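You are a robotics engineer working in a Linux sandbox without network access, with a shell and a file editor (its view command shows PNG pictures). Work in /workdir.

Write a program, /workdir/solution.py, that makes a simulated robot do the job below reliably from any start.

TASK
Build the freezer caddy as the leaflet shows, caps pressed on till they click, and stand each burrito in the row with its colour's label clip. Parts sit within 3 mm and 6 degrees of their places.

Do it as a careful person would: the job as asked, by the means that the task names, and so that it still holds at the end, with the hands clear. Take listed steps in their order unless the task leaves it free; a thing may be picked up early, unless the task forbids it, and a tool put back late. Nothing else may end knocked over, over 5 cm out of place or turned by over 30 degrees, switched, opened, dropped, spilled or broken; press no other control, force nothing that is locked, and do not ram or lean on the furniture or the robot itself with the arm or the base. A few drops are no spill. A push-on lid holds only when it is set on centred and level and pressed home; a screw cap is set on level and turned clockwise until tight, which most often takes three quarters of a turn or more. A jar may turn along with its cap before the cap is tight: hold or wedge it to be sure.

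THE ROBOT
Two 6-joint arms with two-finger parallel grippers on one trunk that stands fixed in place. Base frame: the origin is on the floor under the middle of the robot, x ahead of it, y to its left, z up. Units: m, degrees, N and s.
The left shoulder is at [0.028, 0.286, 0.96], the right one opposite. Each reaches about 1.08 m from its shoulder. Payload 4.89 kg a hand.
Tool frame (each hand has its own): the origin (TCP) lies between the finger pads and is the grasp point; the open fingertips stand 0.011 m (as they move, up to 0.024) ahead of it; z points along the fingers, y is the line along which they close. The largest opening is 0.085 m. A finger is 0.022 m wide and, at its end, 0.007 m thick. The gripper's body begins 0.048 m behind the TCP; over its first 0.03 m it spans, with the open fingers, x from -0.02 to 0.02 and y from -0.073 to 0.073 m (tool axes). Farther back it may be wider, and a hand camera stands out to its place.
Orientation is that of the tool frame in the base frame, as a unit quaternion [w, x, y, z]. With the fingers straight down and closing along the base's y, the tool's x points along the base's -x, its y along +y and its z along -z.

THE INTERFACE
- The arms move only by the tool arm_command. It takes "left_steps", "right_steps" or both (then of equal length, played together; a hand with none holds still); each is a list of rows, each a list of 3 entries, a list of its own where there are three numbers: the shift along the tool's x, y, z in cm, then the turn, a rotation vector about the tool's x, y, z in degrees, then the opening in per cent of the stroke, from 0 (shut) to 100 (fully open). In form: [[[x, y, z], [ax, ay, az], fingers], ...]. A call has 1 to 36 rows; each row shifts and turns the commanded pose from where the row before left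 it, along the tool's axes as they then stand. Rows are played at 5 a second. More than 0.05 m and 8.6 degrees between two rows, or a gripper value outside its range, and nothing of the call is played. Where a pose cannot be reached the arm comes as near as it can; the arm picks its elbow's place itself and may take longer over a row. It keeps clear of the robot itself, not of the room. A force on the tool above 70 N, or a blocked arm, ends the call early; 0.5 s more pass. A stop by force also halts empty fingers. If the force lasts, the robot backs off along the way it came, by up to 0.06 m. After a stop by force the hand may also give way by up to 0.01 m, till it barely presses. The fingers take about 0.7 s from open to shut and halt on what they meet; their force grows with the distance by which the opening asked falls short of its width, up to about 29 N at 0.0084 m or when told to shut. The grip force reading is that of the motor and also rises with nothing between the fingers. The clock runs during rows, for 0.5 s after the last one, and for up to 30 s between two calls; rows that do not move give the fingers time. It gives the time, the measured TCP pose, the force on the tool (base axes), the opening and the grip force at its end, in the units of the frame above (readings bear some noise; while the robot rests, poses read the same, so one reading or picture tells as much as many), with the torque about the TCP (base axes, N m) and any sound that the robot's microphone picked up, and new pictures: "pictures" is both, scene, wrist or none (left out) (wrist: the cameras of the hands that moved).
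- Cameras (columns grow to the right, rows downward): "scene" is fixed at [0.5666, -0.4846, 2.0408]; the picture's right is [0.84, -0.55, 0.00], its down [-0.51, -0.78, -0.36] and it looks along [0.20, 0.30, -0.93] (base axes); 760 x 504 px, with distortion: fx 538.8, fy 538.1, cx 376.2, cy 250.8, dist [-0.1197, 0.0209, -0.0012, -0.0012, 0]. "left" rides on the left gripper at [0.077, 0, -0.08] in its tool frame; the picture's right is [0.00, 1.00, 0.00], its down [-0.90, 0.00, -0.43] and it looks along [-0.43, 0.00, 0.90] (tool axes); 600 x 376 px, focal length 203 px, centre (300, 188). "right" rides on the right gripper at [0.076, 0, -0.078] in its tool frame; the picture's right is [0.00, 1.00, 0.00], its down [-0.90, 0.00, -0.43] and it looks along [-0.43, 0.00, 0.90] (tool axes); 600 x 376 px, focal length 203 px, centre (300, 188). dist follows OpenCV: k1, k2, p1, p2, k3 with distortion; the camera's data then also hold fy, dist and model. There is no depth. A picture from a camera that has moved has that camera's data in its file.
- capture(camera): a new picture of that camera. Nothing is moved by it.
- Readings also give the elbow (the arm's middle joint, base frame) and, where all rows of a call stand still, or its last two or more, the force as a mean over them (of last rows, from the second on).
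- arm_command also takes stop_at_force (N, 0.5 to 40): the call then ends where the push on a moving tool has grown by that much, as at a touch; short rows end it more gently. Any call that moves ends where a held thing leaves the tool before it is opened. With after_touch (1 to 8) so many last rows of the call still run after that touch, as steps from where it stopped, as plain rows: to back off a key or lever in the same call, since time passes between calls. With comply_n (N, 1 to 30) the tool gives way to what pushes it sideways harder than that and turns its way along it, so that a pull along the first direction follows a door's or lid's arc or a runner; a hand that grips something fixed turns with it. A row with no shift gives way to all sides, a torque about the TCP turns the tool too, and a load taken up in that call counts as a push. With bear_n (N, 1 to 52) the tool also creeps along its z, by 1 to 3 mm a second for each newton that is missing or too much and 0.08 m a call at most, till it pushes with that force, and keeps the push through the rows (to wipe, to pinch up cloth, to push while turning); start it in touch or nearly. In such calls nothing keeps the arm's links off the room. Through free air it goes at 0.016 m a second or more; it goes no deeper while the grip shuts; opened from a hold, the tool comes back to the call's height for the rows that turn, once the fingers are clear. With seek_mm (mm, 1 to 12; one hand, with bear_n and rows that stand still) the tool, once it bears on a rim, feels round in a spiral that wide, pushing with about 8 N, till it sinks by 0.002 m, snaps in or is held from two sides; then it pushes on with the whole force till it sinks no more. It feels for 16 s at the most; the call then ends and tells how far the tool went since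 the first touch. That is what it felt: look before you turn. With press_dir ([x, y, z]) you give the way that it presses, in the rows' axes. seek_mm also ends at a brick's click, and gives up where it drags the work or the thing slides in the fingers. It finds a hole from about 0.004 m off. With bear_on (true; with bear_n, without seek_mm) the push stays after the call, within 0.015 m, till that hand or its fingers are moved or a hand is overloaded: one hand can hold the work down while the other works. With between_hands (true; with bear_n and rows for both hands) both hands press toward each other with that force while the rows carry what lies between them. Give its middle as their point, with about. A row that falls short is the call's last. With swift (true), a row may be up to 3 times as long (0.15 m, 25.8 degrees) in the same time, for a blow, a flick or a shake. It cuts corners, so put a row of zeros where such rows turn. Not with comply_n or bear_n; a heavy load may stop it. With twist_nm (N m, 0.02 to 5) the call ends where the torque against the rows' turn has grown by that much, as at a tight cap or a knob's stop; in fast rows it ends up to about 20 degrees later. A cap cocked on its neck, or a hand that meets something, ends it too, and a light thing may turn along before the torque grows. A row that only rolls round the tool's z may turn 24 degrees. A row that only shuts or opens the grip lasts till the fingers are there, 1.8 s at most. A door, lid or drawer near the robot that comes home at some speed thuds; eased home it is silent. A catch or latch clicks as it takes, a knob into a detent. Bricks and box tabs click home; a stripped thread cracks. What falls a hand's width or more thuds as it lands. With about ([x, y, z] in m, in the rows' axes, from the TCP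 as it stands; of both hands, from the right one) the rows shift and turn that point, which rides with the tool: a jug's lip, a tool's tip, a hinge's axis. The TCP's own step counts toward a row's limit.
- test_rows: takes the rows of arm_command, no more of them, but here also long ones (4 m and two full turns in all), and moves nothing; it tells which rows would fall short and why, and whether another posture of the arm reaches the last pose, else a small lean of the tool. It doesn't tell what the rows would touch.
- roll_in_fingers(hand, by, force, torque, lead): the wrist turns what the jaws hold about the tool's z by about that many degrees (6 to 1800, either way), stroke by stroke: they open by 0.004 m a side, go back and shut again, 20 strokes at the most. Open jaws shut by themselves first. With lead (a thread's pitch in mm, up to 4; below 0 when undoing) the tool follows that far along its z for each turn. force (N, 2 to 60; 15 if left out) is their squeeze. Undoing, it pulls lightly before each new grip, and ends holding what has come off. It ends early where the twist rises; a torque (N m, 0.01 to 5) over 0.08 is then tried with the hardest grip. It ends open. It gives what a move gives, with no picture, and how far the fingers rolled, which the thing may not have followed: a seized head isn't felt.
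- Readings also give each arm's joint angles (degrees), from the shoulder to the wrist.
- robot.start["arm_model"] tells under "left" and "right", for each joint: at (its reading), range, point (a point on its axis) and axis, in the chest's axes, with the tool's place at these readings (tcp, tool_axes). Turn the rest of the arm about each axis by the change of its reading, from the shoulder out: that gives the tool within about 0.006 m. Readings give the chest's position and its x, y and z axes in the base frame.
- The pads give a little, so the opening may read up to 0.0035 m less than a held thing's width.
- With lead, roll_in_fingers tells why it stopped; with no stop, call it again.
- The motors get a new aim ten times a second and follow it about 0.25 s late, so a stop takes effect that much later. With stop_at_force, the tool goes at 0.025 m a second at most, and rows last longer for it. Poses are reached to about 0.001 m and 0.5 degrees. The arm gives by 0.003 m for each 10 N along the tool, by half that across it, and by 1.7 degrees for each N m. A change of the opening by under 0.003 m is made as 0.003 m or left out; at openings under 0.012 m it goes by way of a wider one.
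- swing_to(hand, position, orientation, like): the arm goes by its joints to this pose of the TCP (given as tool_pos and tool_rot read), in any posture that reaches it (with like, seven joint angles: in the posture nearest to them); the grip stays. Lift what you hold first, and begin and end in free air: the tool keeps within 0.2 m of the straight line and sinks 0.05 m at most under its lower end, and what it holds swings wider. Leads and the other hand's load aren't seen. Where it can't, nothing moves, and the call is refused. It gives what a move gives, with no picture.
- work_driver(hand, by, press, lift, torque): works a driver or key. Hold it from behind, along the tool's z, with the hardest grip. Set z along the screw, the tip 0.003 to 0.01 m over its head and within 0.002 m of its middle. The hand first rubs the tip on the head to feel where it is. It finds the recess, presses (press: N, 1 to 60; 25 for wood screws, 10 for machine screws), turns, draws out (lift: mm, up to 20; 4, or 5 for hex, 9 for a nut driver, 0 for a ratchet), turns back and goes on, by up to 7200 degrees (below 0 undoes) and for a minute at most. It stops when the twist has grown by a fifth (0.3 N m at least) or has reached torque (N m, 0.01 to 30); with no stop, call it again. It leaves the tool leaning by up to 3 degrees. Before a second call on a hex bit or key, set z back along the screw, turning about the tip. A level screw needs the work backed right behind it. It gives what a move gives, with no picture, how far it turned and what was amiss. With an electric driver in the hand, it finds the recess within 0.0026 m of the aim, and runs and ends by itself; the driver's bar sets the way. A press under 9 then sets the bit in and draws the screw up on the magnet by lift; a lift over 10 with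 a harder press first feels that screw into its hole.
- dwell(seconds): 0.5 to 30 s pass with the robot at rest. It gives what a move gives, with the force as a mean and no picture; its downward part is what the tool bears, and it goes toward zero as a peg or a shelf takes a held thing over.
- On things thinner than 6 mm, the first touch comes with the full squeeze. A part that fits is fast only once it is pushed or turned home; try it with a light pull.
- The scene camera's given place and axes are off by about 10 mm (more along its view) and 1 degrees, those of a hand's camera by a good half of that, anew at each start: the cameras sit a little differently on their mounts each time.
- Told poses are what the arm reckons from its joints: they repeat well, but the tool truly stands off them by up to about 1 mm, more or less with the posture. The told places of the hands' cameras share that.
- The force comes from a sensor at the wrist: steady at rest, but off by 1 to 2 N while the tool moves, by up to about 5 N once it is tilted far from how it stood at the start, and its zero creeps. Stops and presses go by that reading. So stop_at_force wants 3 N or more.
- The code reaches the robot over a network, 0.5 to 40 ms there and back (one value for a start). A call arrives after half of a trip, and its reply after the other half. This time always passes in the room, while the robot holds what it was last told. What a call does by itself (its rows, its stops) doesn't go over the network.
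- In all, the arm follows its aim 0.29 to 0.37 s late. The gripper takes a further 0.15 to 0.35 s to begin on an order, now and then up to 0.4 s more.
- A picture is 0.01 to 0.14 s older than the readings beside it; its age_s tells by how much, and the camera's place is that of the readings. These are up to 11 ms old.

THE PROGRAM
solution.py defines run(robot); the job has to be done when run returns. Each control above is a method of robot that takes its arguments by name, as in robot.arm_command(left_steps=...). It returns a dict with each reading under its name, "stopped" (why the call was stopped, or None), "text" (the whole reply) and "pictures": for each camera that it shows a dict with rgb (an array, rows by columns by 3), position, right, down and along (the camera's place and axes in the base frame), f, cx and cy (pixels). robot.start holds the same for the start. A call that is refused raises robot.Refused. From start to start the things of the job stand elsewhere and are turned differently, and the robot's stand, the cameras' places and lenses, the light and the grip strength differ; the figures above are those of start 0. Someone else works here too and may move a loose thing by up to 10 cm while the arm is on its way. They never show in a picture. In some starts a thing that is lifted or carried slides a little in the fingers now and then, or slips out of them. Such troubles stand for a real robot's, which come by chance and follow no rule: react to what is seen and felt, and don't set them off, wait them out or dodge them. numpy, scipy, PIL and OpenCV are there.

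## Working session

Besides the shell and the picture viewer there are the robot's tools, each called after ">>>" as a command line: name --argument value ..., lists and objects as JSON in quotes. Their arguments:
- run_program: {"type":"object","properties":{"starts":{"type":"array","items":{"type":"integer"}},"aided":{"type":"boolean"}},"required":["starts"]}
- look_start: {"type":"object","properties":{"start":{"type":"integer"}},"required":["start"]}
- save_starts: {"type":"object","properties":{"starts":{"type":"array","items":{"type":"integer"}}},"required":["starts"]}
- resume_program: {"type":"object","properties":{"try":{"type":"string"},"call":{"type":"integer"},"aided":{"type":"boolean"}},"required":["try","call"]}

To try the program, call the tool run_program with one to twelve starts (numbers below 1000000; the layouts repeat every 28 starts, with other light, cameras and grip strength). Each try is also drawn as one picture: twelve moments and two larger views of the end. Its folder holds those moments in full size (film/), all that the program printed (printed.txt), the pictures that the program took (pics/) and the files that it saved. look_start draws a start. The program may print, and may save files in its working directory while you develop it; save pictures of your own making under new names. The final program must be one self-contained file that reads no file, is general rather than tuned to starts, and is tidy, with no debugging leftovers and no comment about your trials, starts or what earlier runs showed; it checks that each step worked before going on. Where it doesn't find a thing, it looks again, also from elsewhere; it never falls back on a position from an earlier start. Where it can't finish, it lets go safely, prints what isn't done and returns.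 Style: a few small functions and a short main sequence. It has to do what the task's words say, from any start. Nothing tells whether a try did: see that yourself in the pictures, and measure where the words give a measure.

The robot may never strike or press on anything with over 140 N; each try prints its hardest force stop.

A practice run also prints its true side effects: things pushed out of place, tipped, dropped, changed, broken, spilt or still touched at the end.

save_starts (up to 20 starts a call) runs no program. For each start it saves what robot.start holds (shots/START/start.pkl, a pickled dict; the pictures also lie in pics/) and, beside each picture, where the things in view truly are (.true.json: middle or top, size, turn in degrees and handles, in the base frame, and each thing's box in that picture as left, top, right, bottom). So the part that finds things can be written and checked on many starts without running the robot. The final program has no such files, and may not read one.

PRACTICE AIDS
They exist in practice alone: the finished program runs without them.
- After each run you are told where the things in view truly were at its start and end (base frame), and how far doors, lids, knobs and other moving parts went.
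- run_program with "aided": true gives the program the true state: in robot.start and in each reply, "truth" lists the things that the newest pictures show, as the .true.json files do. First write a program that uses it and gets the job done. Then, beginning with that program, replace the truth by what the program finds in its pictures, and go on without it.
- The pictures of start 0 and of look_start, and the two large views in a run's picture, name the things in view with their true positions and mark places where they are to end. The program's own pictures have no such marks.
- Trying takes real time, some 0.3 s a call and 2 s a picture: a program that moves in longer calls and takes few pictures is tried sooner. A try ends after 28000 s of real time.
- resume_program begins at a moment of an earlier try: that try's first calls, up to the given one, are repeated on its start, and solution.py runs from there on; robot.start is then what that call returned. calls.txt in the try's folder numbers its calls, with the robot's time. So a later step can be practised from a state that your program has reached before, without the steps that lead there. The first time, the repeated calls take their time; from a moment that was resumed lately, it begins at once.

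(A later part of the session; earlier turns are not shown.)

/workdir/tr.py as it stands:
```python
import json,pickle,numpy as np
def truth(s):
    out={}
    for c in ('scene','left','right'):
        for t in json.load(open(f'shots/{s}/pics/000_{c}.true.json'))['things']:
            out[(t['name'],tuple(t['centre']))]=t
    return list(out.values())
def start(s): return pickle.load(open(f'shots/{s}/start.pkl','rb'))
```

View /workdir/v/t0.png

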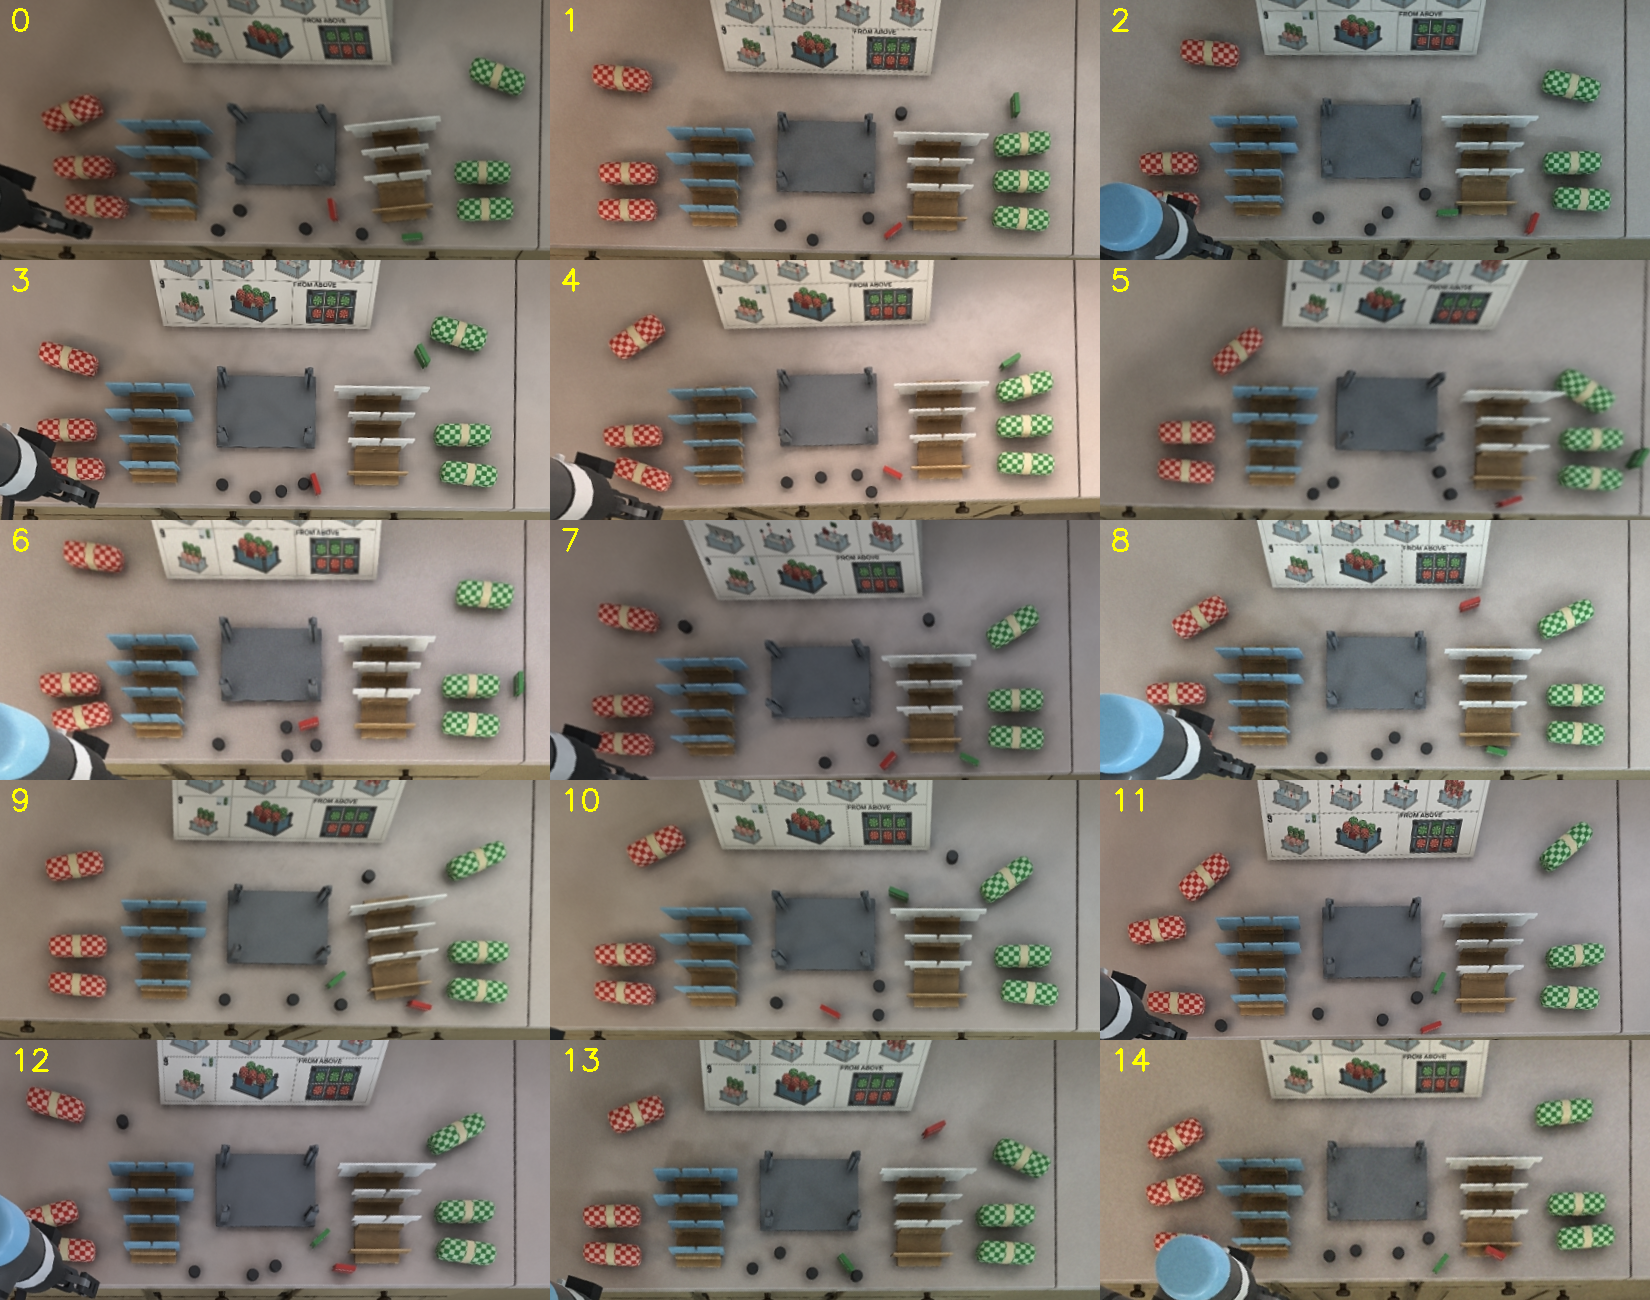

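View /workdir/v/t15.png

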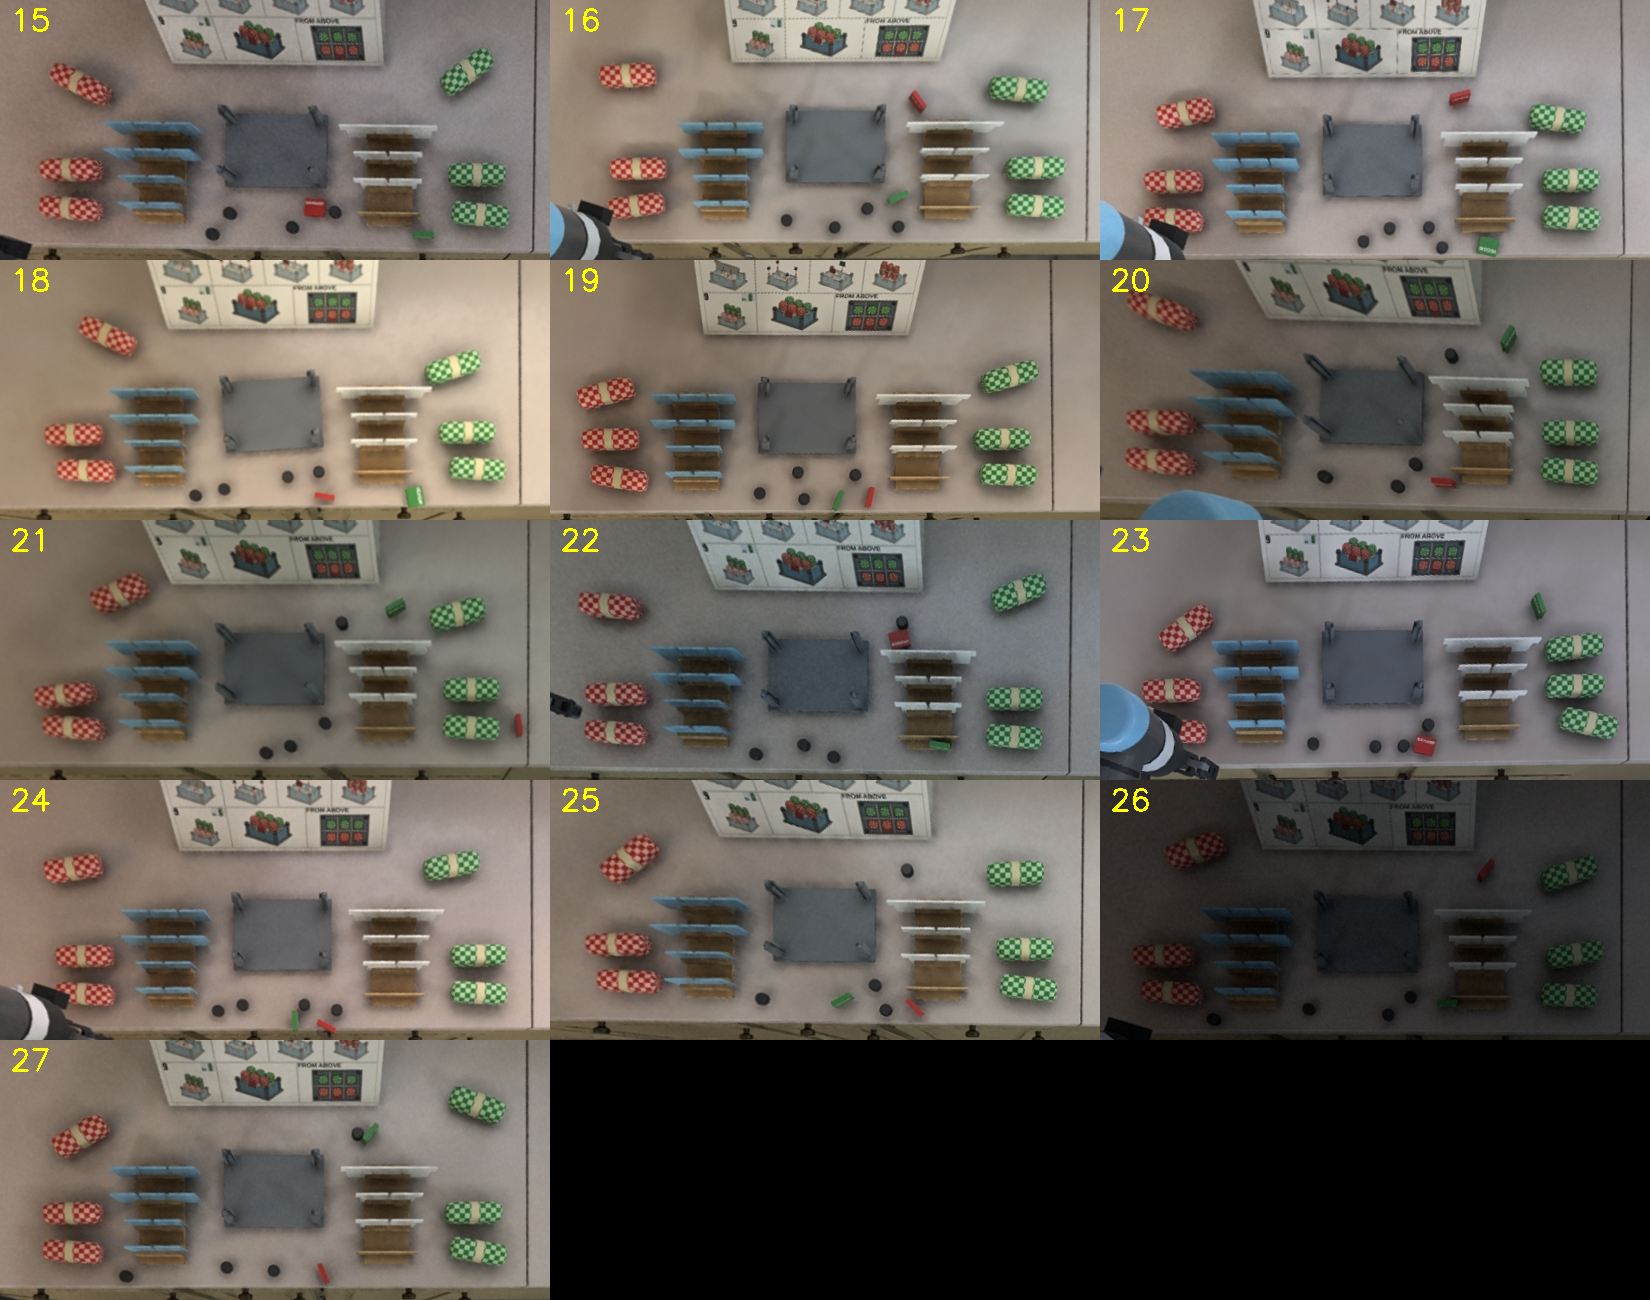

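```bash
cd /workdir; python3 -c "
from tr import *
a=np.radians(18)
for s in range(28):
    T=truth(s)
    b=[t for t in T if t['name']=='caddy base'][0]; c=np.array(b['centre'])
    def loc(t):
        d=np.array(t['centre'])-c
        return (round(d[0]*np.sin(a)-d[1]*np.cos(a),3).item(),round(d[0]*np.cos(a)+d[1]*np.sin(a),3).item())
    print(s,[(loc(t),t['centre'],t['yaw'],t['tilt'],t['foot_top_z']) for t in T if t['name']=='label clip'])
print()
for s in range(28):
    T=truth(s)
    b=[t for t in T if t['name']=='caddy base'][0]; c=np.array(b['centre'])
    print(s,[(t['name'][:2],loc(t),t['yaw'],t['tilt']) for t in T if 'panel' in t['name'] or 'div' in t['name']])
print()
for s in range(28):
    T=truth(s)
    b=[t for t in T if t['name']=='caddy base'][0]; c=np.array(b['centre'])
    print(s,[(t['centre'][:2],t['yaw']) for t in T if 'burr' in t['name']])
"
```

```text
0 [((0.099, -0.124), [0.723, -0.158, 0.927], 28.0, 0, [0.91, 0.944]), ((0.258, -0.175), [0.723, -0.326, 0.927], -66.0, 0, [0.91, 0.944])]
1 [((0.138, -0.151), [0.709, -0.204, 0.927], 148.0, 0, [0.91, 0.944]), ((0.381, 0.108), [1.03, -0.355, 0.927], -157.0, 0, [0.91, 0.944])]
2 [((0.316, -0.166), [0.75, -0.307, 0.927], -4.0, 0, [0.91, 0.944]), ((0.149, -0.144), [0.719, -0.141, 0.927], 109.0, 0, [0.91, 0.944])]
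3 [((0.1, -0.148), [0.665, -0.061, 0.927], -144.0, 0, [0.91, 0.944]), ((0.314, 0.112), [0.979, -0.184, 0.927], -133.0, 0, [0.91, 0.944])]
4 [((0.127, -0.134), [0.687, -0.082, 0.927], 80.0, 0, [0.91, 0.944]), ((0.37, 0.084), [0.969, -0.246, 0.927], -42.0, 0, [0.91, 0.944])]
5 [((0.238, -0.171), [0.721, -0.305, 0.927], 128.0, 0, [0.91, 0.944]), ((0.489, -0.082), [0.883, -0.516, 0.927], 168.0, 0, [0.91, 0.944])]
6 [((0.074, -0.121), [0.718, -0.134, 0.927], -55.0, 0, [0.91, 0.944]), ((0.491, -0.042), [0.922, -0.506, 0.927], 19.0, 0, [0.91, 0.944])]
7 [((0.137, -0.164), [0.696, -0.136, 0.927], -24.0, 0, [0.91, 0.944]), ((0.301, -0.165), [0.746, -0.292, 0.927], -98.0, 0, [0.91, 0.944])]
8 [((0.186, 0.134), [0.96, -0.055, 0.927], -53.0, 0, [0.91, 0.944]), ((0.239, -0.159), [0.698, -0.196, 0.927], 93.0, 0, [0.91, 0.944])]
9 [((0.281, -0.154), [0.786, -0.376, 0.927], -87.0, 0, [0.91, 0.944]), ((0.115, -0.106), [0.781, -0.203, 0.927], 150.0, 0, [0.91, 0.944])]
10 [((0.013, -0.158), [0.664, -0.087, 0.927], -99.0, 0, [0.91, 0.944]), ((0.148, 0.076), [0.928, -0.143, 0.927], -94.0, 0, [0.91, 0.944])]
11 [((0.116, -0.178), [0.712, -0.226, 0.927], -52.0, 0, [0.91, 0.944]), ((0.133, -0.089), [0.802, -0.215, 0.927], 172.0, 0, [0.91, 0.944])]
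12 [((0.154, -0.159), [0.742, -0.257, 0.927], -80.0, 0, [0.91, 0.944]), ((0.106, -0.1), [0.784, -0.193, 0.927], 152.0, 0, [0.91, 0.944])]
13 [((0.252, 0.128), [1.01, -0.226, 0.927], -47.0, 0, [0.91, 0.944]), ((0.071, -0.141), [0.698, -0.137, 0.927], -125.0, 0, [0.91, 0.944])]
14 [((0.232, -0.144), [0.745, -0.149, 0.935], -99.0, 0, [0.918, 0.952]), ((0.126, -0.163), [0.694, -0.054, 0.927], 160.0, 0, [0.91, 0.944])]
15 [((0.076, -0.111), [0.728, -0.133, 0.915], 105.0, 90, [0.91, 0.92]), ((0.293, -0.166), [0.743, -0.356, 0.927], -73.0, 0, [0.91, 0.944])]
16 [((0.163, 0.086), [0.978, -0.19, 0.927], -126.0, 0, [0.91, 0.944]), ((0.124, -0.104), [0.785, -0.211, 0.927], -47.0, 0, [0.91, 0.944])]
17 [((0.176, 0.123), [0.946, -0.049, 0.927], -58.0, 0, [0.91, 0.944]), ((0.232, -0.175), [0.68, -0.195, 0.915], -86.0, 90, [0.91, 0.92])]
18 [((0.105, -0.17), [0.714, -0.147, 0.927], -82.0, 0, [0.91, 0.944]), ((0.29, -0.17), [0.771, -0.323, 0.915], -152.0, 90, [0.91, 0.92])]
19 [((0.124, -0.164), [0.728, -0.089, 0.927], 6.0, 0, [0.91, 0.944]), ((0.06, -0.17), [0.703, -0.03, 0.927], 176.0, 0, [0.91, 0.944])]
20 [((0.148, -0.15), [0.678, -0.036, 0.927], -74.0, 0, [0.91, 0.944]), ((0.27, 0.135), [0.987, -0.064, 0.927], 169.0, 0, [0.91, 0.944])]
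21 [((0.489, -0.118), [0.849, -0.527, 0.927], -154.0, 0, [0.91, 0.944]), ((0.245, 0.116), [0.996, -0.223, 0.927], 137.0, 0, [0.91, 0.944])]
22 [((0.163, 0.075), [0.932, -0.087, 0.915], -59.0, 90, [0.91, 0.92]), ((0.247, -0.143), [0.75, -0.234, 0.935], 99.0, 0, [0.918, 0.952])]
23 [((0.102, -0.156), [0.693, -0.1, 0.915], -87.0, 90, [0.91, 0.92]), ((0.328, 0.112), [1.018, -0.232, 0.927], 37.0, 0, [0.91, 0.944])]
24 [((0.088, -0.187), [0.659, -0.097, 0.927], 79.0, 0, [0.91, 0.944]), ((0.026, -0.177), [0.65, -0.034, 0.927], 19.0, 0, [0.91, 0.944])]
25 [((0.18, -0.164), [0.746, -0.283, 0.927], 63.0, 0, [0.91, 0.944]), ((0.039, -0.149), [0.716, -0.144, 0.927], 138.0, 0, [0.91, 0.944])]
26 [((0.235, 0.127), [0.968, -0.104, 0.927], 158.0, 0, [0.91, 0.944]), ((0.158, -0.136), [0.694, -0.112, 0.927], -72.0, 0, [0.91, 0.944])]
27 [((0.098, -0.167), [0.682, -0.1, 0.927], -140.0, 0, [0.91, 0.944]), ((0.191, 0.11), [0.974, -0.103, 0.927], 157.0, 0, [0.91, 0.944])]

0 [('si', (-0.225, -0.018), -72.0, 0), ('en', (-0.226, -0.119), -72.0, 0), ('sh', (0.232, -0.065), -66.0, 0), ('si', (-0.225, 0.031), -72.0, 0), ('en', (-0.225, -0.069), -72.0, 0), ('sh', (0.226, -0.016), -66.0, 0), ('lo', (0.22, 0.035), -66.0, 0)]
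1 [('si', (-0.225, -0.018), -72.0, 0), ('en', (-0.226, -0.119), -72.0, 0), ('sh', (0.224, -0.07), -72.0, 0), ('si', (-0.225, 0.031), -72.0, 0), ('en', (-0.225, -0.069), -72.0, 0), ('sh', (0.225, -0.02), -72.0, 0), ('lo', (0.225, 0.03), -72.0, 0)]
2 [('si', (-0.225, -0.018), -72.0, 0), ('en', (-0.226, -0.119), -72.0, 0), ('sh', (0.225, -0.07), -72.0, 0), ('si', (-0.224, 0.031), -72.0, 0), ('en', (-0.225, -0.069), -72.0, 0), ('sh', (0.225, -0.02), -72.0, 0), ('lo', (0.225, 0.03), -72.0, 0)]
3 [('si', (-0.225, -0.019), -72.0, 0), ('en', (-0.226, -0.119), -72.0, 0), ('sh', (0.224, -0.071), -72.0, 0), ('si', (-0.225, 0.031), -72.0, 0), ('en', (-0.225, -0.069), -72.0, 0), ('sh', (0.225, -0.02), -72.0, 0), ('lo', (0.225, 0.029), -72.0, 0)]
4 [('si', (-0.225, -0.019), -72.0, 0), ('en', (-0.226, -0.119), -72.0, 0), ('sh', (0.224, -0.071), -72.0, 0), ('si', (-0.225, 0.031), -72.0, 0), ('en', (-0.225, -0.069), -72.0, 0), ('sh', (0.225, -0.02), -72.0, 0), ('lo', (0.225, 0.029), -72.0, 0)]
5 [('si', (-0.225, -0.018), -72.0, 0), ('en', (-0.226, -0.119), -72.0, 0), ('sh', (0.224, -0.07), -72.0, 0), ('si', (-0.225, 0.031), -72.0, 0), ('en', (-0.225, -0.069), -72.0, 0), ('sh', (0.225, -0.02), -72.0, 0), ('lo', (0.225, 0.03), -72.0, 0)]
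6 [('si', (-0.225, -0.018), -72.0, 0), ('en', (-0.226, -0.119), -72.0, 0), ('sh', (0.224, -0.07), -72.0, 0), ('si', (-0.225, 0.031), -72.0, 0), ('en', (-0.225, -0.069), -72.0, 0), ('sh', (0.225, -0.02), -72.0, 0), ('lo', (0.225, 0.03), -72.0, 0)]
7 [('si', (-0.225, -0.018), -72.0, 0), ('en', (-0.226, -0.119), -72.0, 0), ('sh', (0.225, -0.07), -72.0, 0), ('si', (-0.224, 0.031), -72.0, 0), ('en', (-0.225, -0.069), -72.0, 0), ('sh', (0.225, -0.02), -72.0, 0), ('lo', (0.225, 0.03), -72.0, 0)]
8 [('si', (-0.226, -0.019), -72.0, 0), ('en', (-0.226, -0.119), -72.0, 0), ('sh', (0.224, -0.071), -72.0, 0), ('si', (-0.225, 0.031), -72.0, 0), ('en', (-0.225, -0.069), -72.0, 0), ('sh', (0.225, -0.02), -72.0, 0), ('lo', (0.225, 0.029), -72.0, 0)]
9 [('si', (-0.225, -0.019), -72.0, 0), ('en', (-0.226, -0.119), -72.0, 0), ('sh', (0.233, -0.062), -64.0, 0), ('si', (-0.224, 0.031), -72.0, 0), ('en', (-0.226, -0.07), -72.0, 0), ('sh', (0.226, -0.013), -64.0, 0), ('lo', (0.219, 0.037), -64.0, 0)]
10 [('si', (-0.225, -0.018), -72.0, 0), ('en', (-0.226, -0.119), -72.0, 0), ('sh', (0.224, -0.07), -72.0, 0), ('si', (-0.225, 0.031), -72.0, 0), ('en', (-0.225, -0.069), -72.0, 0), ('sh', (0.225, -0.02), -72.0, 0), ('lo', (0.225, 0.03), -72.0, 0)]
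11 [('si', (-0.225, -0.019), -72.0, 0), ('en', (-0.225, -0.119), -72.0, 0), ('sh', (0.225, -0.071), -72.0, 0), ('si', (-0.224, 0.031), -72.0, 0), ('en', (-0.226, -0.07), -72.0, 0), ('sh', (0.226, -0.021), -72.0, 0), ('lo', (0.225, 0.029), -72.0, 0)]
12 [('si', (-0.225, -0.019), -72.0, 0), ('en', (-0.226, -0.119), -72.0, 0), ('sh', (0.225, -0.071), -72.0, 0), ('si', (-0.224, 0.031), -72.0, 0), ('en', (-0.226, -0.07), -72.0, 0), ('sh', (0.225, -0.02), -72.0, 0), ('lo', (0.225, 0.029), -72.0, 0)]
13 [('si', (-0.225, -0.018), -72.0, 0), ('en', (-0.226, -0.119), -72.0, 0), ('sh', (0.224, -0.07), -72.0, 0), ('si', (-0.225, 0.031), -72.0, 0), ('en', (-0.225, -0.069), -72.0, 0), ('sh', (0.225, -0.02), -72.0, 0), ('lo', (0.225, 0.03), -72.0, 0)]
14 [('si', (-0.225, -0.018), -72.0, 0), ('en', (-0.225, -0.119), -72.0, 0), ('sh', (0.225, -0.07), -72.0, 0), ('si', (-0.224, 0.031), -72.0, 0), ('en', (-0.224, -0.069), -72.0, 0), ('sh', (0.226, -0.021), -72.0, 0), ('lo', (0.225, 0.03), -72.0, 0)]
15 [('si', (-0.225, -0.018), -72.0, 0), ('en', (-0.226, -0.119), -72.0, 0), ('sh', (0.224, -0.07), -72.0, 0), ('si', (-0.225, 0.031), -72.0, 0), ('en', (-0.225, -0.069), -72.0, 0), ('sh', (0.225, -0.02), -72.0, 0), ('lo', (0.225, 0.03), -72.0, 0)]
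16 [('si', (-0.225, -0.019), -72.0, 0), ('en', (-0.226, -0.119), -72.0, 0), ('sh', (0.225, -0.071), -72.0, 0), ('si', (-0.224, 0.031), -72.0, 0), ('en', (-0.226, -0.07), -72.0, 0), ('sh', (0.225, -0.02), -72.0, 0), ('lo', (0.225, 0.029), -72.0, 0)]
17 [('si', (-0.225, -0.019), -72.0, 0), ('en', (-0.226, -0.119), -72.0, 0), ('sh', (0.224, -0.071), -72.0, 0), ('si', (-0.225, 0.031), -72.0, 0), ('en', (-0.225, -0.069), -72.0, 0), ('sh', (0.225, -0.02), -72.0, 0), ('lo', (0.225, 0.029), -72.0, 0)]
18 [('si', (-0.229, -0.015), -72.0, 0), ('en', (-0.229, -0.115), -72.0, 0), ('sh', (0.221, -0.067), -72.0, 0), ('si', (-0.228, 0.035), -72.0, 0), ('en', (-0.229, -0.065), -72.0, 0), ('sh', (0.222, -0.016), -72.0, 0), ('lo', (0.221, 0.033), -72.0, 0)]
19 [('si', (-0.225, -0.019), -72.0, 0), ('en', (-0.226, -0.119), -72.0, 0), ('sh', (0.224, -0.071), -72.0, 0), ('si', (-0.225, 0.031), -72.0, 0), ('en', (-0.226, -0.07), -72.0, 0), ('sh', (0.225, -0.02), -72.0, 0), ('lo', (0.225, 0.029), -72.0, 0)]
20 [('si', (-0.225, -0.019), -72.0, 0), ('en', (-0.226, -0.119), -72.0, 0), ('sh', (0.225, -0.071), -72.0, 0), ('si', (-0.224, 0.031), -72.0, 0), ('en', (-0.225, -0.069), -72.0, 0), ('sh', (0.225, -0.02), -72.0, 0), ('lo', (0.225, 0.029), -72.0, 0)]
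21 [('si', (-0.225, -0.018), -72.0, 0), ('en', (-0.226, -0.119), -72.0, 0), ('sh', (0.224, -0.07), -72.0, 0), ('si', (-0.225, 0.031), -72.0, 0), ('en', (-0.225, -0.069), -72.0, 0), ('sh', (0.225, -0.02), -72.0, 0), ('lo', (0.225, 0.03), -72.0, 0)]
22 [('si', (-0.225, -0.018), -72.0, 0), ('en', (-0.225, -0.119), -72.0, 0), ('sh', (0.225, -0.07), -72.0, 0), ('si', (-0.224, 0.031), -72.0, 0), ('en', (-0.225, -0.069), -72.0, 0), ('sh', (0.225, -0.02), -72.0, 0), ('lo', (0.225, 0.03), -72.0, 0)]
23 [('si', (-0.225, -0.018), -72.0, 0), ('en', (-0.226, -0.119), -72.0, 0), ('sh', (0.225, -0.07), -72.0, 0), ('si', (-0.224, 0.031), -72.0, 0), ('en', (-0.225, -0.069), -72.0, 0), ('sh', (0.225, -0.02), -72.0, 0), ('lo', (0.225, 0.03), -72.0, 0)]
24 [('si', (-0.225, -0.018), -72.0, 0), ('en', (-0.225, -0.119), -72.0, 0), ('sh', (0.225, -0.07), -72.0, 0), ('si', (-0.224, 0.031), -72.0, 0), ('en', (-0.225, -0.069), -72.0, 0), ('sh', (0.225, -0.02), -72.0, 0), ('lo', (0.225, 0.03), -72.0, 0)]
25 [('si', (-0.225, -0.019), -72.0, 0), ('en', (-0.226, -0.119), -72.0, 0), ('sh', (0.225, -0.071), -72.0, 0), ('si', (-0.224, 0.031), -72.0, 0), ('en', (-0.226, -0.07), -72.0, 0), ('sh', (0.225, -0.02), -72.0, 0), ('lo', (0.225, 0.029), -72.0, 0)]
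26 [('si', (-0.225, -0.019), -72.0, 0), ('en', (-0.226, -0.119), -72.0, 0), ('sh', (0.224, -0.071), -72.0, 0), ('si', (-0.225, 0.031), -72.0, 0), ('en', (-0.225, -0.069), -72.0, 0), ('sh', (0.225, -0.02), -72.0, 0), ('lo', (0.225, 0.029), -72.0, 0)]
27 [('si', (-0.225, -0.018), -72.0, 0), ('en', (-0.226, -0.119), -72.0, 0), ('sh', (0.225, -0.07), -72.0, 0), ('si', (-0.224, 0.031), -72.0, 0), ('en', (-0.225, -0.069), -72.0, 0), ('sh', (0.225, -0.02), -72.0, 0), ('lo', (0.225, 0.03), -72.0, 0)]

0 [([0.58, 0.289], 14.0), ([0.646, 0.336], 19.0), ([0.74, 0.394], 41.0), ([0.82, -0.444], 19.0), ([0.887, -0.416], -161.0), ([1.077, -0.383], 177.0)]
1 [([0.576, 0.314], 18.0), ([0.646, 0.336], 19.0), ([0.823, 0.411], 13.0), ([0.815, -0.439], 13.0), ([0.887, -0.416], -161.0), ([0.96, -0.393], -158.0)]
2 [([0.573, 0.384], 14.0), ([0.646, 0.407], 19.0), ([0.875, 0.396], 13.0), ([0.825, -0.385], 14.0), ([0.887, -0.345], -161.0), ([1.031, -0.298], -177.0)]
3 [([0.543, 0.403], 18.0), ([0.611, 0.442], 19.0), ([0.746, 0.484], 3.0), ([0.781, -0.346], 11.0), ([0.852, -0.31], -161.0), ([1.044, -0.239], -179.0)]
4 [([0.541, 0.402], -2.0), ([0.611, 0.442], 19.0), ([0.805, 0.491], 50.0), ([0.78, -0.333], 13.0), ([0.852, -0.31], -161.0), ([0.928, -0.287], -152.0)]
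5 [([0.573, 0.313], 14.0), ([0.646, 0.336], 19.0), ([0.829, 0.293], 58.0), ([0.815, -0.439], 13.0), ([0.887, -0.416], -161.0), ([0.973, -0.374], 165.0)]
6 [([0.592, 0.294], 29.0), ([0.646, 0.336], 19.0), ([0.9, 0.369], 10.0), ([0.815, -0.439], 13.0), ([0.887, -0.416], -161.0), ([1.069, -0.386], -169.0)]
7 [([0.573, 0.384], 14.0), ([0.646, 0.407], 19.0), ([0.82, 0.449], 8.0), ([0.815, -0.368], 13.0), ([0.887, -0.345], -161.0), ([1.028, -0.296], -133.0)]
8 [([0.545, 0.408], 14.0), ([0.61, 0.442], 19.0), ([0.77, 0.445], 49.0), ([0.78, -0.333], 13.0), ([0.852, -0.31], -161.0), ([0.991, -0.245], -139.0)]
9 [([0.609, 0.278], 14.0), ([0.681, 0.301], 19.0), ([0.828, 0.357], 28.0), ([0.85, -0.474], 13.0), ([0.923, -0.451], -161.0), ([1.092, -0.388], -141.0)]
10 [([0.573, 0.313], 14.0), ([0.646, 0.336], 19.0), ([0.871, 0.345], 44.0), ([0.822, -0.451], 11.0), ([0.887, -0.416], -161.0), ([1.023, -0.338], -129.0)]
11 [([0.609, 0.278], 14.0), ([0.869, 0.299], 57.0), ([0.739, 0.357], 27.0), ([0.85, -0.475], 13.0), ([0.935, -0.461], -158.0), ([1.141, -0.379], -125.0)]
12 [([0.609, 0.278], 14.0), ([0.661, 0.329], 32.0), ([0.873, 0.383], 3.0), ([0.847, -0.478], 9.0), ([0.923, -0.451], -161.0), ([1.066, -0.388], -137.0)]
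13 [([0.573, 0.313], 14.0), ([0.646, 0.336], 19.0), ([0.854, 0.351], 38.0), ([0.815, -0.439], 13.0), ([0.887, -0.416], -161.0), ([1.008, -0.412], 171.0)]
14 [([0.578, 0.445], 14.0), ([0.773, 0.521], 45.0), ([0.676, 0.492], 32.0), ([0.83, -0.311], 21.0), ([0.887, -0.275], -161.0), ([1.053, -0.196], -159.0)]
15 [([0.573, 0.313], 14.0), ([0.646, 0.336], 19.0), ([0.809, 0.373], -8.0), ([0.815, -0.447], 11.0), ([0.887, -0.416], -161.0), ([1.072, -0.333], -129.0)]
16 [([0.609, 0.283], 25.0), ([0.681, 0.301], 19.0), ([0.852, 0.377], 21.0), ([0.85, -0.474], 13.0), ([0.923, -0.451], -161.0), ([1.061, -0.371], -170.0)]
17 [([0.538, 0.419], 14.0), ([0.611, 0.442], 19.0), ([0.749, 0.463], 29.0), ([0.78, -0.333], 13.0), ([0.852, -0.31], -161.0), ([0.963, -0.248], -173.0)]
18 [([0.62, 0.326], 15.0), ([0.681, 0.372], 19.0), ([0.891, 0.366], -7.0), ([0.859, -0.423], 12.0), ([0.923, -0.38], -161.0), ([1.039, -0.314], -147.0)]
19 [([0.613, 0.401], 8.0), ([0.681, 0.442], 19.0), ([0.767, 0.479], 32.0), ([0.857, -0.344], 14.0), ([0.923, -0.31], -161.0), ([1.051, -0.287], -149.0)]
20 [([0.538, 0.49], 14.0), ([0.611, 0.513], 19.0), ([0.815, 0.583], 1.0), ([0.78, -0.262], 13.0), ([0.852, -0.239], -161.0), ([0.963, -0.197], -163.0)]
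21 [([0.573, 0.313], 14.0), ([0.631, 0.349], 24.0), ([0.856, 0.308], 42.0), ([0.815, -0.439], 13.0), ([0.887, -0.416], -161.0), ([1.022, -0.343], -149.0)]
22 [([0.574, 0.384], 14.0), ([0.646, 0.407], 19.0), ([0.808, 0.474], 14.0), ([0.815, -0.368], 13.0), ([0.887, -0.345], -161.0), ([1.093, -0.286], -143.0)]
23 [([0.575, 0.373], 11.0), ([0.646, 0.407], 19.0), ([0.771, 0.416], 53.0), ([0.825, -0.393], 4.0), ([0.887, -0.345], -161.0), ([0.96, -0.322], -158.0)]
24 [([0.574, 0.384], 14.0), ([0.646, 0.407], 19.0), ([0.807, 0.483], 27.0), ([0.815, -0.368], 13.0), ([0.887, -0.345], -161.0), ([1.044, -0.238], -154.0)]
25 [([0.62, 0.258], 16.0), ([0.681, 0.301], 19.0), ([0.846, 0.331], 57.0), ([0.853, -0.482], 10.0), ([0.923, -0.451], -161.0), ([1.057, -0.387], -161.0)]
26 [([0.547, 0.405], 13.0), ([0.611, 0.442], 19.0), ([0.827, 0.448], 38.0), ([0.782, -0.335], 15.0), ([0.864, -0.322], -152.0), ([1.014, -0.262], -146.0)]
27 [([0.573, 0.384], 14.0), ([0.646, 0.407], 19.0), ([0.795, 0.439], 48.0), ([0.817, -0.377], 7.0), ([0.887, -0.345], -161.0), ([1.094, -0.287], 176.0)]
```

>>> look_start --start 22

```text
time_s: 0.0
left_tool_pos: [0.5795, 0.3332, 1.1828]
left_tool_rot: [0.0, 0.001, 1.0, 0.0]
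left_wrist_force: [0.0, 0.0, 0.0]
left_wrist_torque: [0.0, 0.0, 0.0]
left_finger_gap: 0.0851
left_finger_force: 0.1
left_joint angles: [-5.3, 2.6, 0.0, 81.5, 84.1, 90.0, -5.3]
left_elbow: [0.0801, 0.4151, 1.3851]
right_tool_pos: [0.4439, -0.1664, 1.2351]
right_tool_rot: [0.001, 0.0, 1.0, 0.0]
right_wrist_force: [0.0, 0.0, 0.0]
right_wrist_torque: [0.0, 0.0, 0.0]
right_finger_gap: 0.0851
right_finger_force: 0.0
right_joint angles: [16.5, -5.5, 0.0, 81.6, 76.2, 90.0, 16.5]
right_elbow: [0.0188, -0.4249, 1.3831]
chest position: [-0.0001, 0.0, 0.9602]
chest axes: [[1.0, 0.0, 0.0], [0.0, 1.0, 0.0], [0.0, 0.0, 1.0]]
pictures: runs/003_start22/pics/000_scene.png, runs/003_start22/pics/000_right.png, runs/003_start22/pics/000_left.png
```

View /workdir/runs/003_start22/pics/000_scene.png

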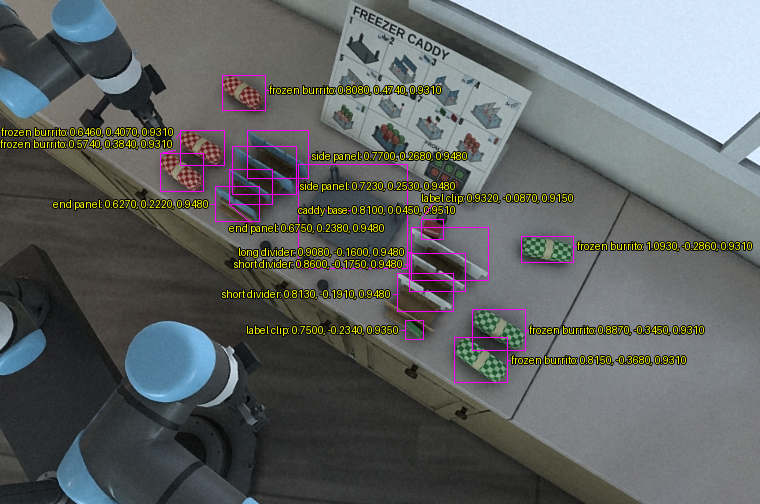

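```bash
mkdir -p /workdir/dev; cd /workdir/dev; cat > lib0.py <<'E'
import numpy as np, cv2, pickle, time
from scipy.spatial.transform import Rotation as Rot
def unit(v):
    v=np.asarray(v,float); return v/np.linalg.norm(v)
def pose(p,R):
    T=np.eye(4); T[:3,:3]=R; T[:3,3]=p; return T
def frame(z,x):
    z=unit(z); x=np.asarray(x,float); x=unit(x-z*(x@z)); return np.column_stack([x,np.cross(z,x),z])
def tool(r,h):
    w,x,y,z=r[h+'_tool_rot']; return pose(r[h+'_tool_pos'],Rot.from_quat([x,y,z,w]).as_matrix())
def rows_between(A,B,g,step=0.04,ang=8.0):
    rv=Rot.from_matrix(A[:3,:3].T@B[:3,:3]).as_rotvec(); d=B[:3,3]-A[:3,3]
    n=int(max(1,np.ceil(np.linalg.norm(d)/step),np.ceil(np.degrees(np.linalg.norm(rv))/ang)))
    out=[]
    for i in range(n):
        R=A[:3,:3]@Rot.from_rotvec(rv*i/n).as_matrix()
        out.append([(R.T@d/n*100).tolist(),np.degrees(rv/n).tolist(),g])
    return out
class Bot:
    def __init__(s,robot):
        s.robot=robot; s.r=robot.start; s.g={'left':100,'right':100}; s.log=[]
    def T(s,h): return tool(s.r,h)
    def go(s,h,B,g=None,step=0.04,**kw):
        if g is not None: s.g[h]=g
        rows=rows_between(s.T(h),B,s.g[h],step)
        for i in range(0,len(rows),36):
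            s.r=s.robot.arm_command(**{h+'_steps':rows[i:i+36]},**kw)
            if s.r['stopped']: print('STOP',s.r['stopped']); break
        E=np.linalg.inv(B)@s.T(h)
        print(h,'t',s.r['time_s'],'err mm',np.round((s.T(h)[:3,3]-B[:3,3])*1000,1),'deg',np.round(np.degrees(Rot.from_matrix(E[:3,:3]).as_rotvec()),2),s.r[h+'_joint angles'],s.r[h+'_wrist_force'],s.r[h+'_finger_gap'])
        return s.r
    def snap(s,h,tag=''):
        r=s.robot.capture(camera=h)
        s.log.append(dict(tag=tag,cam=h,pic=r['pictures'][h],r={k:v for k,v in s.r.items() if k!='pictures'},cap={k:v for k,v in r.items() if k!='pictures'}))
        pickle.dump(s.log,open('log.pkl','wb'))
        return r
CAM=np.array([0.077,0,-0.08]); ALONG=unit([-0.43,0,0.9027])
def look_pose(target,dist,az,el):
    """camera looks at target along azimuth az, el below the horizon; camera side is under/toward -az"""
    a,e=np.radians(az),np.radians(el)
    d=np.array([np.cos(a)*np.cos(e),np.sin(a)*np.cos(e),-np.sin(e)])
    return d
E
cat > e1.py <<'E'
def run(robot):
    b=Bot(robot)
    print(robot.start.keys())
    base=[t for t in robot.start['truth'] if t['name']=='caddy base'][0] if isinstance(robot.start['truth'],list) else None
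    print(robot.start['truth'])
    c=np.array([0.775,0.08,0.91]); a=np.radians(18)
    U=np.array([np.sin(a),-np.cos(a),0]); V=np.array([np.cos(a),np.sin(a),0]); Z=np.array([0,0,1.])
    P=lambda u,v,z:c+u*U+v*V+z*Z
    def ori(tilt,head=V):
        t=np.radians(tilt); return frame(-Z*np.cos(t)+head*np.sin(t),-head*np.cos(t)-Z*np.sin(t))
    h='right'
    b.go(h,pose(P(0.05,-0.05,0.25),ori(10))); print(b.snap(h,'over')['text'])
    for u,v,z,t in [(0.1,0.08,0.25,30),(0.1,0.14,0.25,35),(-0.05,0.14,0.25,35),(-0.05,0.13,0.17,35),(0.1,0.13,0.17,35)]:
        b.go(h,pose(P(u,v,z),ori(t))); b.snap(h,'leaf')
    for u,v,z,t in [(0.0,-0.0,0.16,0),(0.085,-0.03,0.11,0),(0.085,0.06,0.11,15),(0.225,-0.03,0.12,0),(0.225,0.03,0.11,10),(0.1,-0.1,0.08,0),(0.0,-0.12,0.06,0)]:
        b.go(h,pose(P(u,v,z),ori(t))); r=b.snap(h,'parts')
    print(r['truth'])
    b.go(h,pose(P(0.2,-0.25,0.25),ori(0)))
    h='left'
    b.go(h,pose(P(-0.225,-0.1,0.2),ori(0)))
    for u,v,z,t in [(-0.225,-0.08,0.12,0),(-0.225,0.0,0.11,10),(-0.085,-0.03,0.11,0),(-0.4,-0.05,0.1,0)]:
        b.go(h,pose(P(u,v,z),ori(t))); r=b.snap(h,'parts')
E
cat lib0.py e1.py > ../solution.py
```

```text
(no output)
```

>>> run_program --starts '[3]' --aided true

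```text
start 3: the program ran to its end; ended at 37 s after 36 calls; force stops 0; side effects: none; picture: runs/004_start3/film.png
truly, at the start (base frame, m): caddy base middle [0.775, 0.08, 0.951], turned -72.0 degrees; side panel middle [0.687, 0.288, 0.948], turned -72.0 degrees; end panel middle [0.592, 0.258, 0.948], turned -72.0 degrees; short divider middle [0.777, -0.155, 0.948], turned -72.0 degrees; side panel middle [0.735, 0.304, 0.948], turned -72.0 degrees; end panel middle [0.64, 0.273, 0.948], turned -72.0 degrees; short divider middle [0.825, -0.14, 0.948], turned -72.0 degrees; long divider middle [0.872, -0.125, 0.948], turned -72.0 degrees; label clip middle [0.665, -0.061, 0.927], turned -144.0 degrees; frozen burrito middle [0.543, 0.403, 0.931], turned 18.0 degrees; frozen burrito middle [0.611, 0.442, 0.931], turned 19.0 degrees; frozen burrito middle [0.746, 0.484, 0.931], turned 3.0 degrees; label clip middle [0.979, -0.184, 0.927], turned -133.0 degrees; frozen burrito middle [0.781, -0.346, 0.931], turned 11.0 degrees; frozen burrito middle [0.852, -0.31, 0.931], turned -161.0 degrees; frozen burrito middle [1.044, -0.239, 0.931], turned -179.0 degrees
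truly, at the end (base frame, m): caddy base middle [0.742, 0.137, 0.951], turned -101.0 degrees; side panel middle [0.676, 0.323, 0.948], turned -70.0 degrees; end panel middle [0.592, 0.261, 0.948], turned -70.0 degrees; short divider middle [0.777, -0.155, 0.948], turned -72.0 degrees; side panel middle [0.732, 0.316, 0.948], turned -70.0 degrees; end panel middle [0.639, 0.278, 0.948], turned -70.0 degrees; short divider middle [0.825, -0.14, 0.948], turned -72.0 degrees; long divider middle [0.872, -0.125, 0.948], turned -72.0 degrees; label clip middle [0.665, -0.061, 0.927], turned -144.0 degrees; frozen burrito middle [0.543, 0.403, 0.931], turned 18.0 degrees; frozen burrito middle [0.611, 0.442, 0.931], turned 19.0 degrees; frozen burrito middle [0.746, 0.484, 0.931], turned 3.0 degrees; label clip middle [0.979, -0.184, 0.927], turned -133.0 degrees; frozen burrito middle [0.781, -0.346, 0.931], turned 11.0 degrees; frozen burrito middle [0.852, -0.31, 0.931], turned -161.0 degrees; frozen burrito middle [1.044, -0.239, 0.931], turned -179.0 degrees
p_z': [0.918, 0.978]}, {'name': 'side panel', 'centre': [0.732, 0.316, 0.948], 'size': [0.161, 0.004, 0.06], 'yaw': -70.0, 'tilt': 0, 'foot_top_z': [0.918, 0.978]}, {'name': 'end panel', 'centre': [0.639, 0.278, 0.948], 'size': [0.105, 0.004, 0.06], 'yaw': -70.0, 'tilt': 0, 'foot_top_z': [0.918, 0.978]}, {'name': 'short divider', 'centre': [0.825, -0.14, 0.948], 'size': [0.128, 0.004, 0.06], 'yaw': -72.0, 'tilt': 0, 'foot_top_z': [0.918, 0.978]}, {'name': 'long divider', 'centre': [0.872, -0.125, 0.948], 'size': [0.184, 0.004, 0.06], 'yaw': -72.0, 'tilt': 0, 'foot_top_z': [0.918, 0.978]}, {'name': 'label clip', 'centre': [0.665, -0.061, 0.927], 'size': [0.04, 0.01, 0.034], 'yaw': -144.0, 'tilt': 0, 'foot_top_z': [0.91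, 0.944]}, {'name': 'frozen burrito', 'centre': [0.543, 0.403, 0.931], 'size': [0.042, 0.042, 0.11], 'yaw': 18.0, 'tilt': 90, 'foot_top_z': [0.91, 0.952]}, {'name': 'frozen burrito', 'centre': [0.611, 0.442, 0.931], 'size': [0.042, 0.042, 0.11], 'yaw': 19.0, 'tilt': 90, 'foot_top_z': [0.91, 0.952]}, {'name': 'frozen burrito', 'centre': [0.746, 0.484, 0.931], 'size': [0.042, 0.042, 0.11], 'yaw': 3.0, 'tilt': 90, 'foot_top_z': [0.91, 0.952]}, {'name': 'label clip', 'centre': [0.979, -0.184, 0.927], 'size': [0.04, 0.01, 0.034], 'yaw': -133.0, 'tilt': 0, 'foot_top_z': [0.91, 0.944]}, {'name': 'frozen burrito', 'centre': [0.781, -0.346, 0.931], 'size': [0.042, 0.042, 0.11], 'yaw': 11.0, 'tilt': 90, 'foot_top_z': [0.91, 0.952]}, {'name': 'frozen burrito', 'centre': [0.852, -0.31, 0.931], 'size': [0.042, 0.042, 0.11], 'yaw': -161.0, 'tilt': 90, 'foot_top_z': [0.91, 0.952]}, {'name': 'frozen burrito', 'centre': [1.044, -0.239, 0.931], 'size': [0.042, 0.042, 0.11], 'yaw': -179.0, 'tilt': 90, 'foot_top_z': [0.91, 0.952]}]
right t 26.6 err mm [ 1.   2.4 -6.1] deg [0.27 0.51 0.05] [10.5, 11.5, 0.0, 75.5, 86.5, 90.3, -7.5] [0.2, -0.2, 0.1] 0.0853
left t 28.4 err mm [ 0.  -0.1 -0.5] deg [-0.11 -0.02  0.05] [2.4, 8.9, 0.0, 85.2, 94.1, 90.1, 20.4] [0.0, -0.7, -0.4] 0.0853
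left t 29.6 err mm [0.4 0.3 0.6] deg [0.08 0.24 0.05] [1.6, 13.0, 0.0, 92.0, 104.9, 89.9, 19.6] [0.1, 0.5, 0.3] 0.0853
left t 30.9 err mm [-0.8  0.1  0.6] deg [-0.16 -0.01 -0.  ] [0.5, 18.5, 0.0, 89.4, 117.3, 93.2, 18.2] [-0.3, -0.4, 1.0] 0.0853
left t 33.3 err mm [0.9 1.1 0.6] deg [ 0.17 -0.32 -0.19] [11.2, 30.0, 0.0, 69.7, 100.1, 90.0, 29.3] [0.6, 0.5, -0.2] 0.0853
left t 36.5 err mm [ 0.1 -0.7 -1.1] deg [-0.02  0.11 -0.06] [-16.8, 7.9, 0.0, 101.4, 109.2, 90.0, 1.3] [0.1, 0.1, 0.3] 0.0853
```

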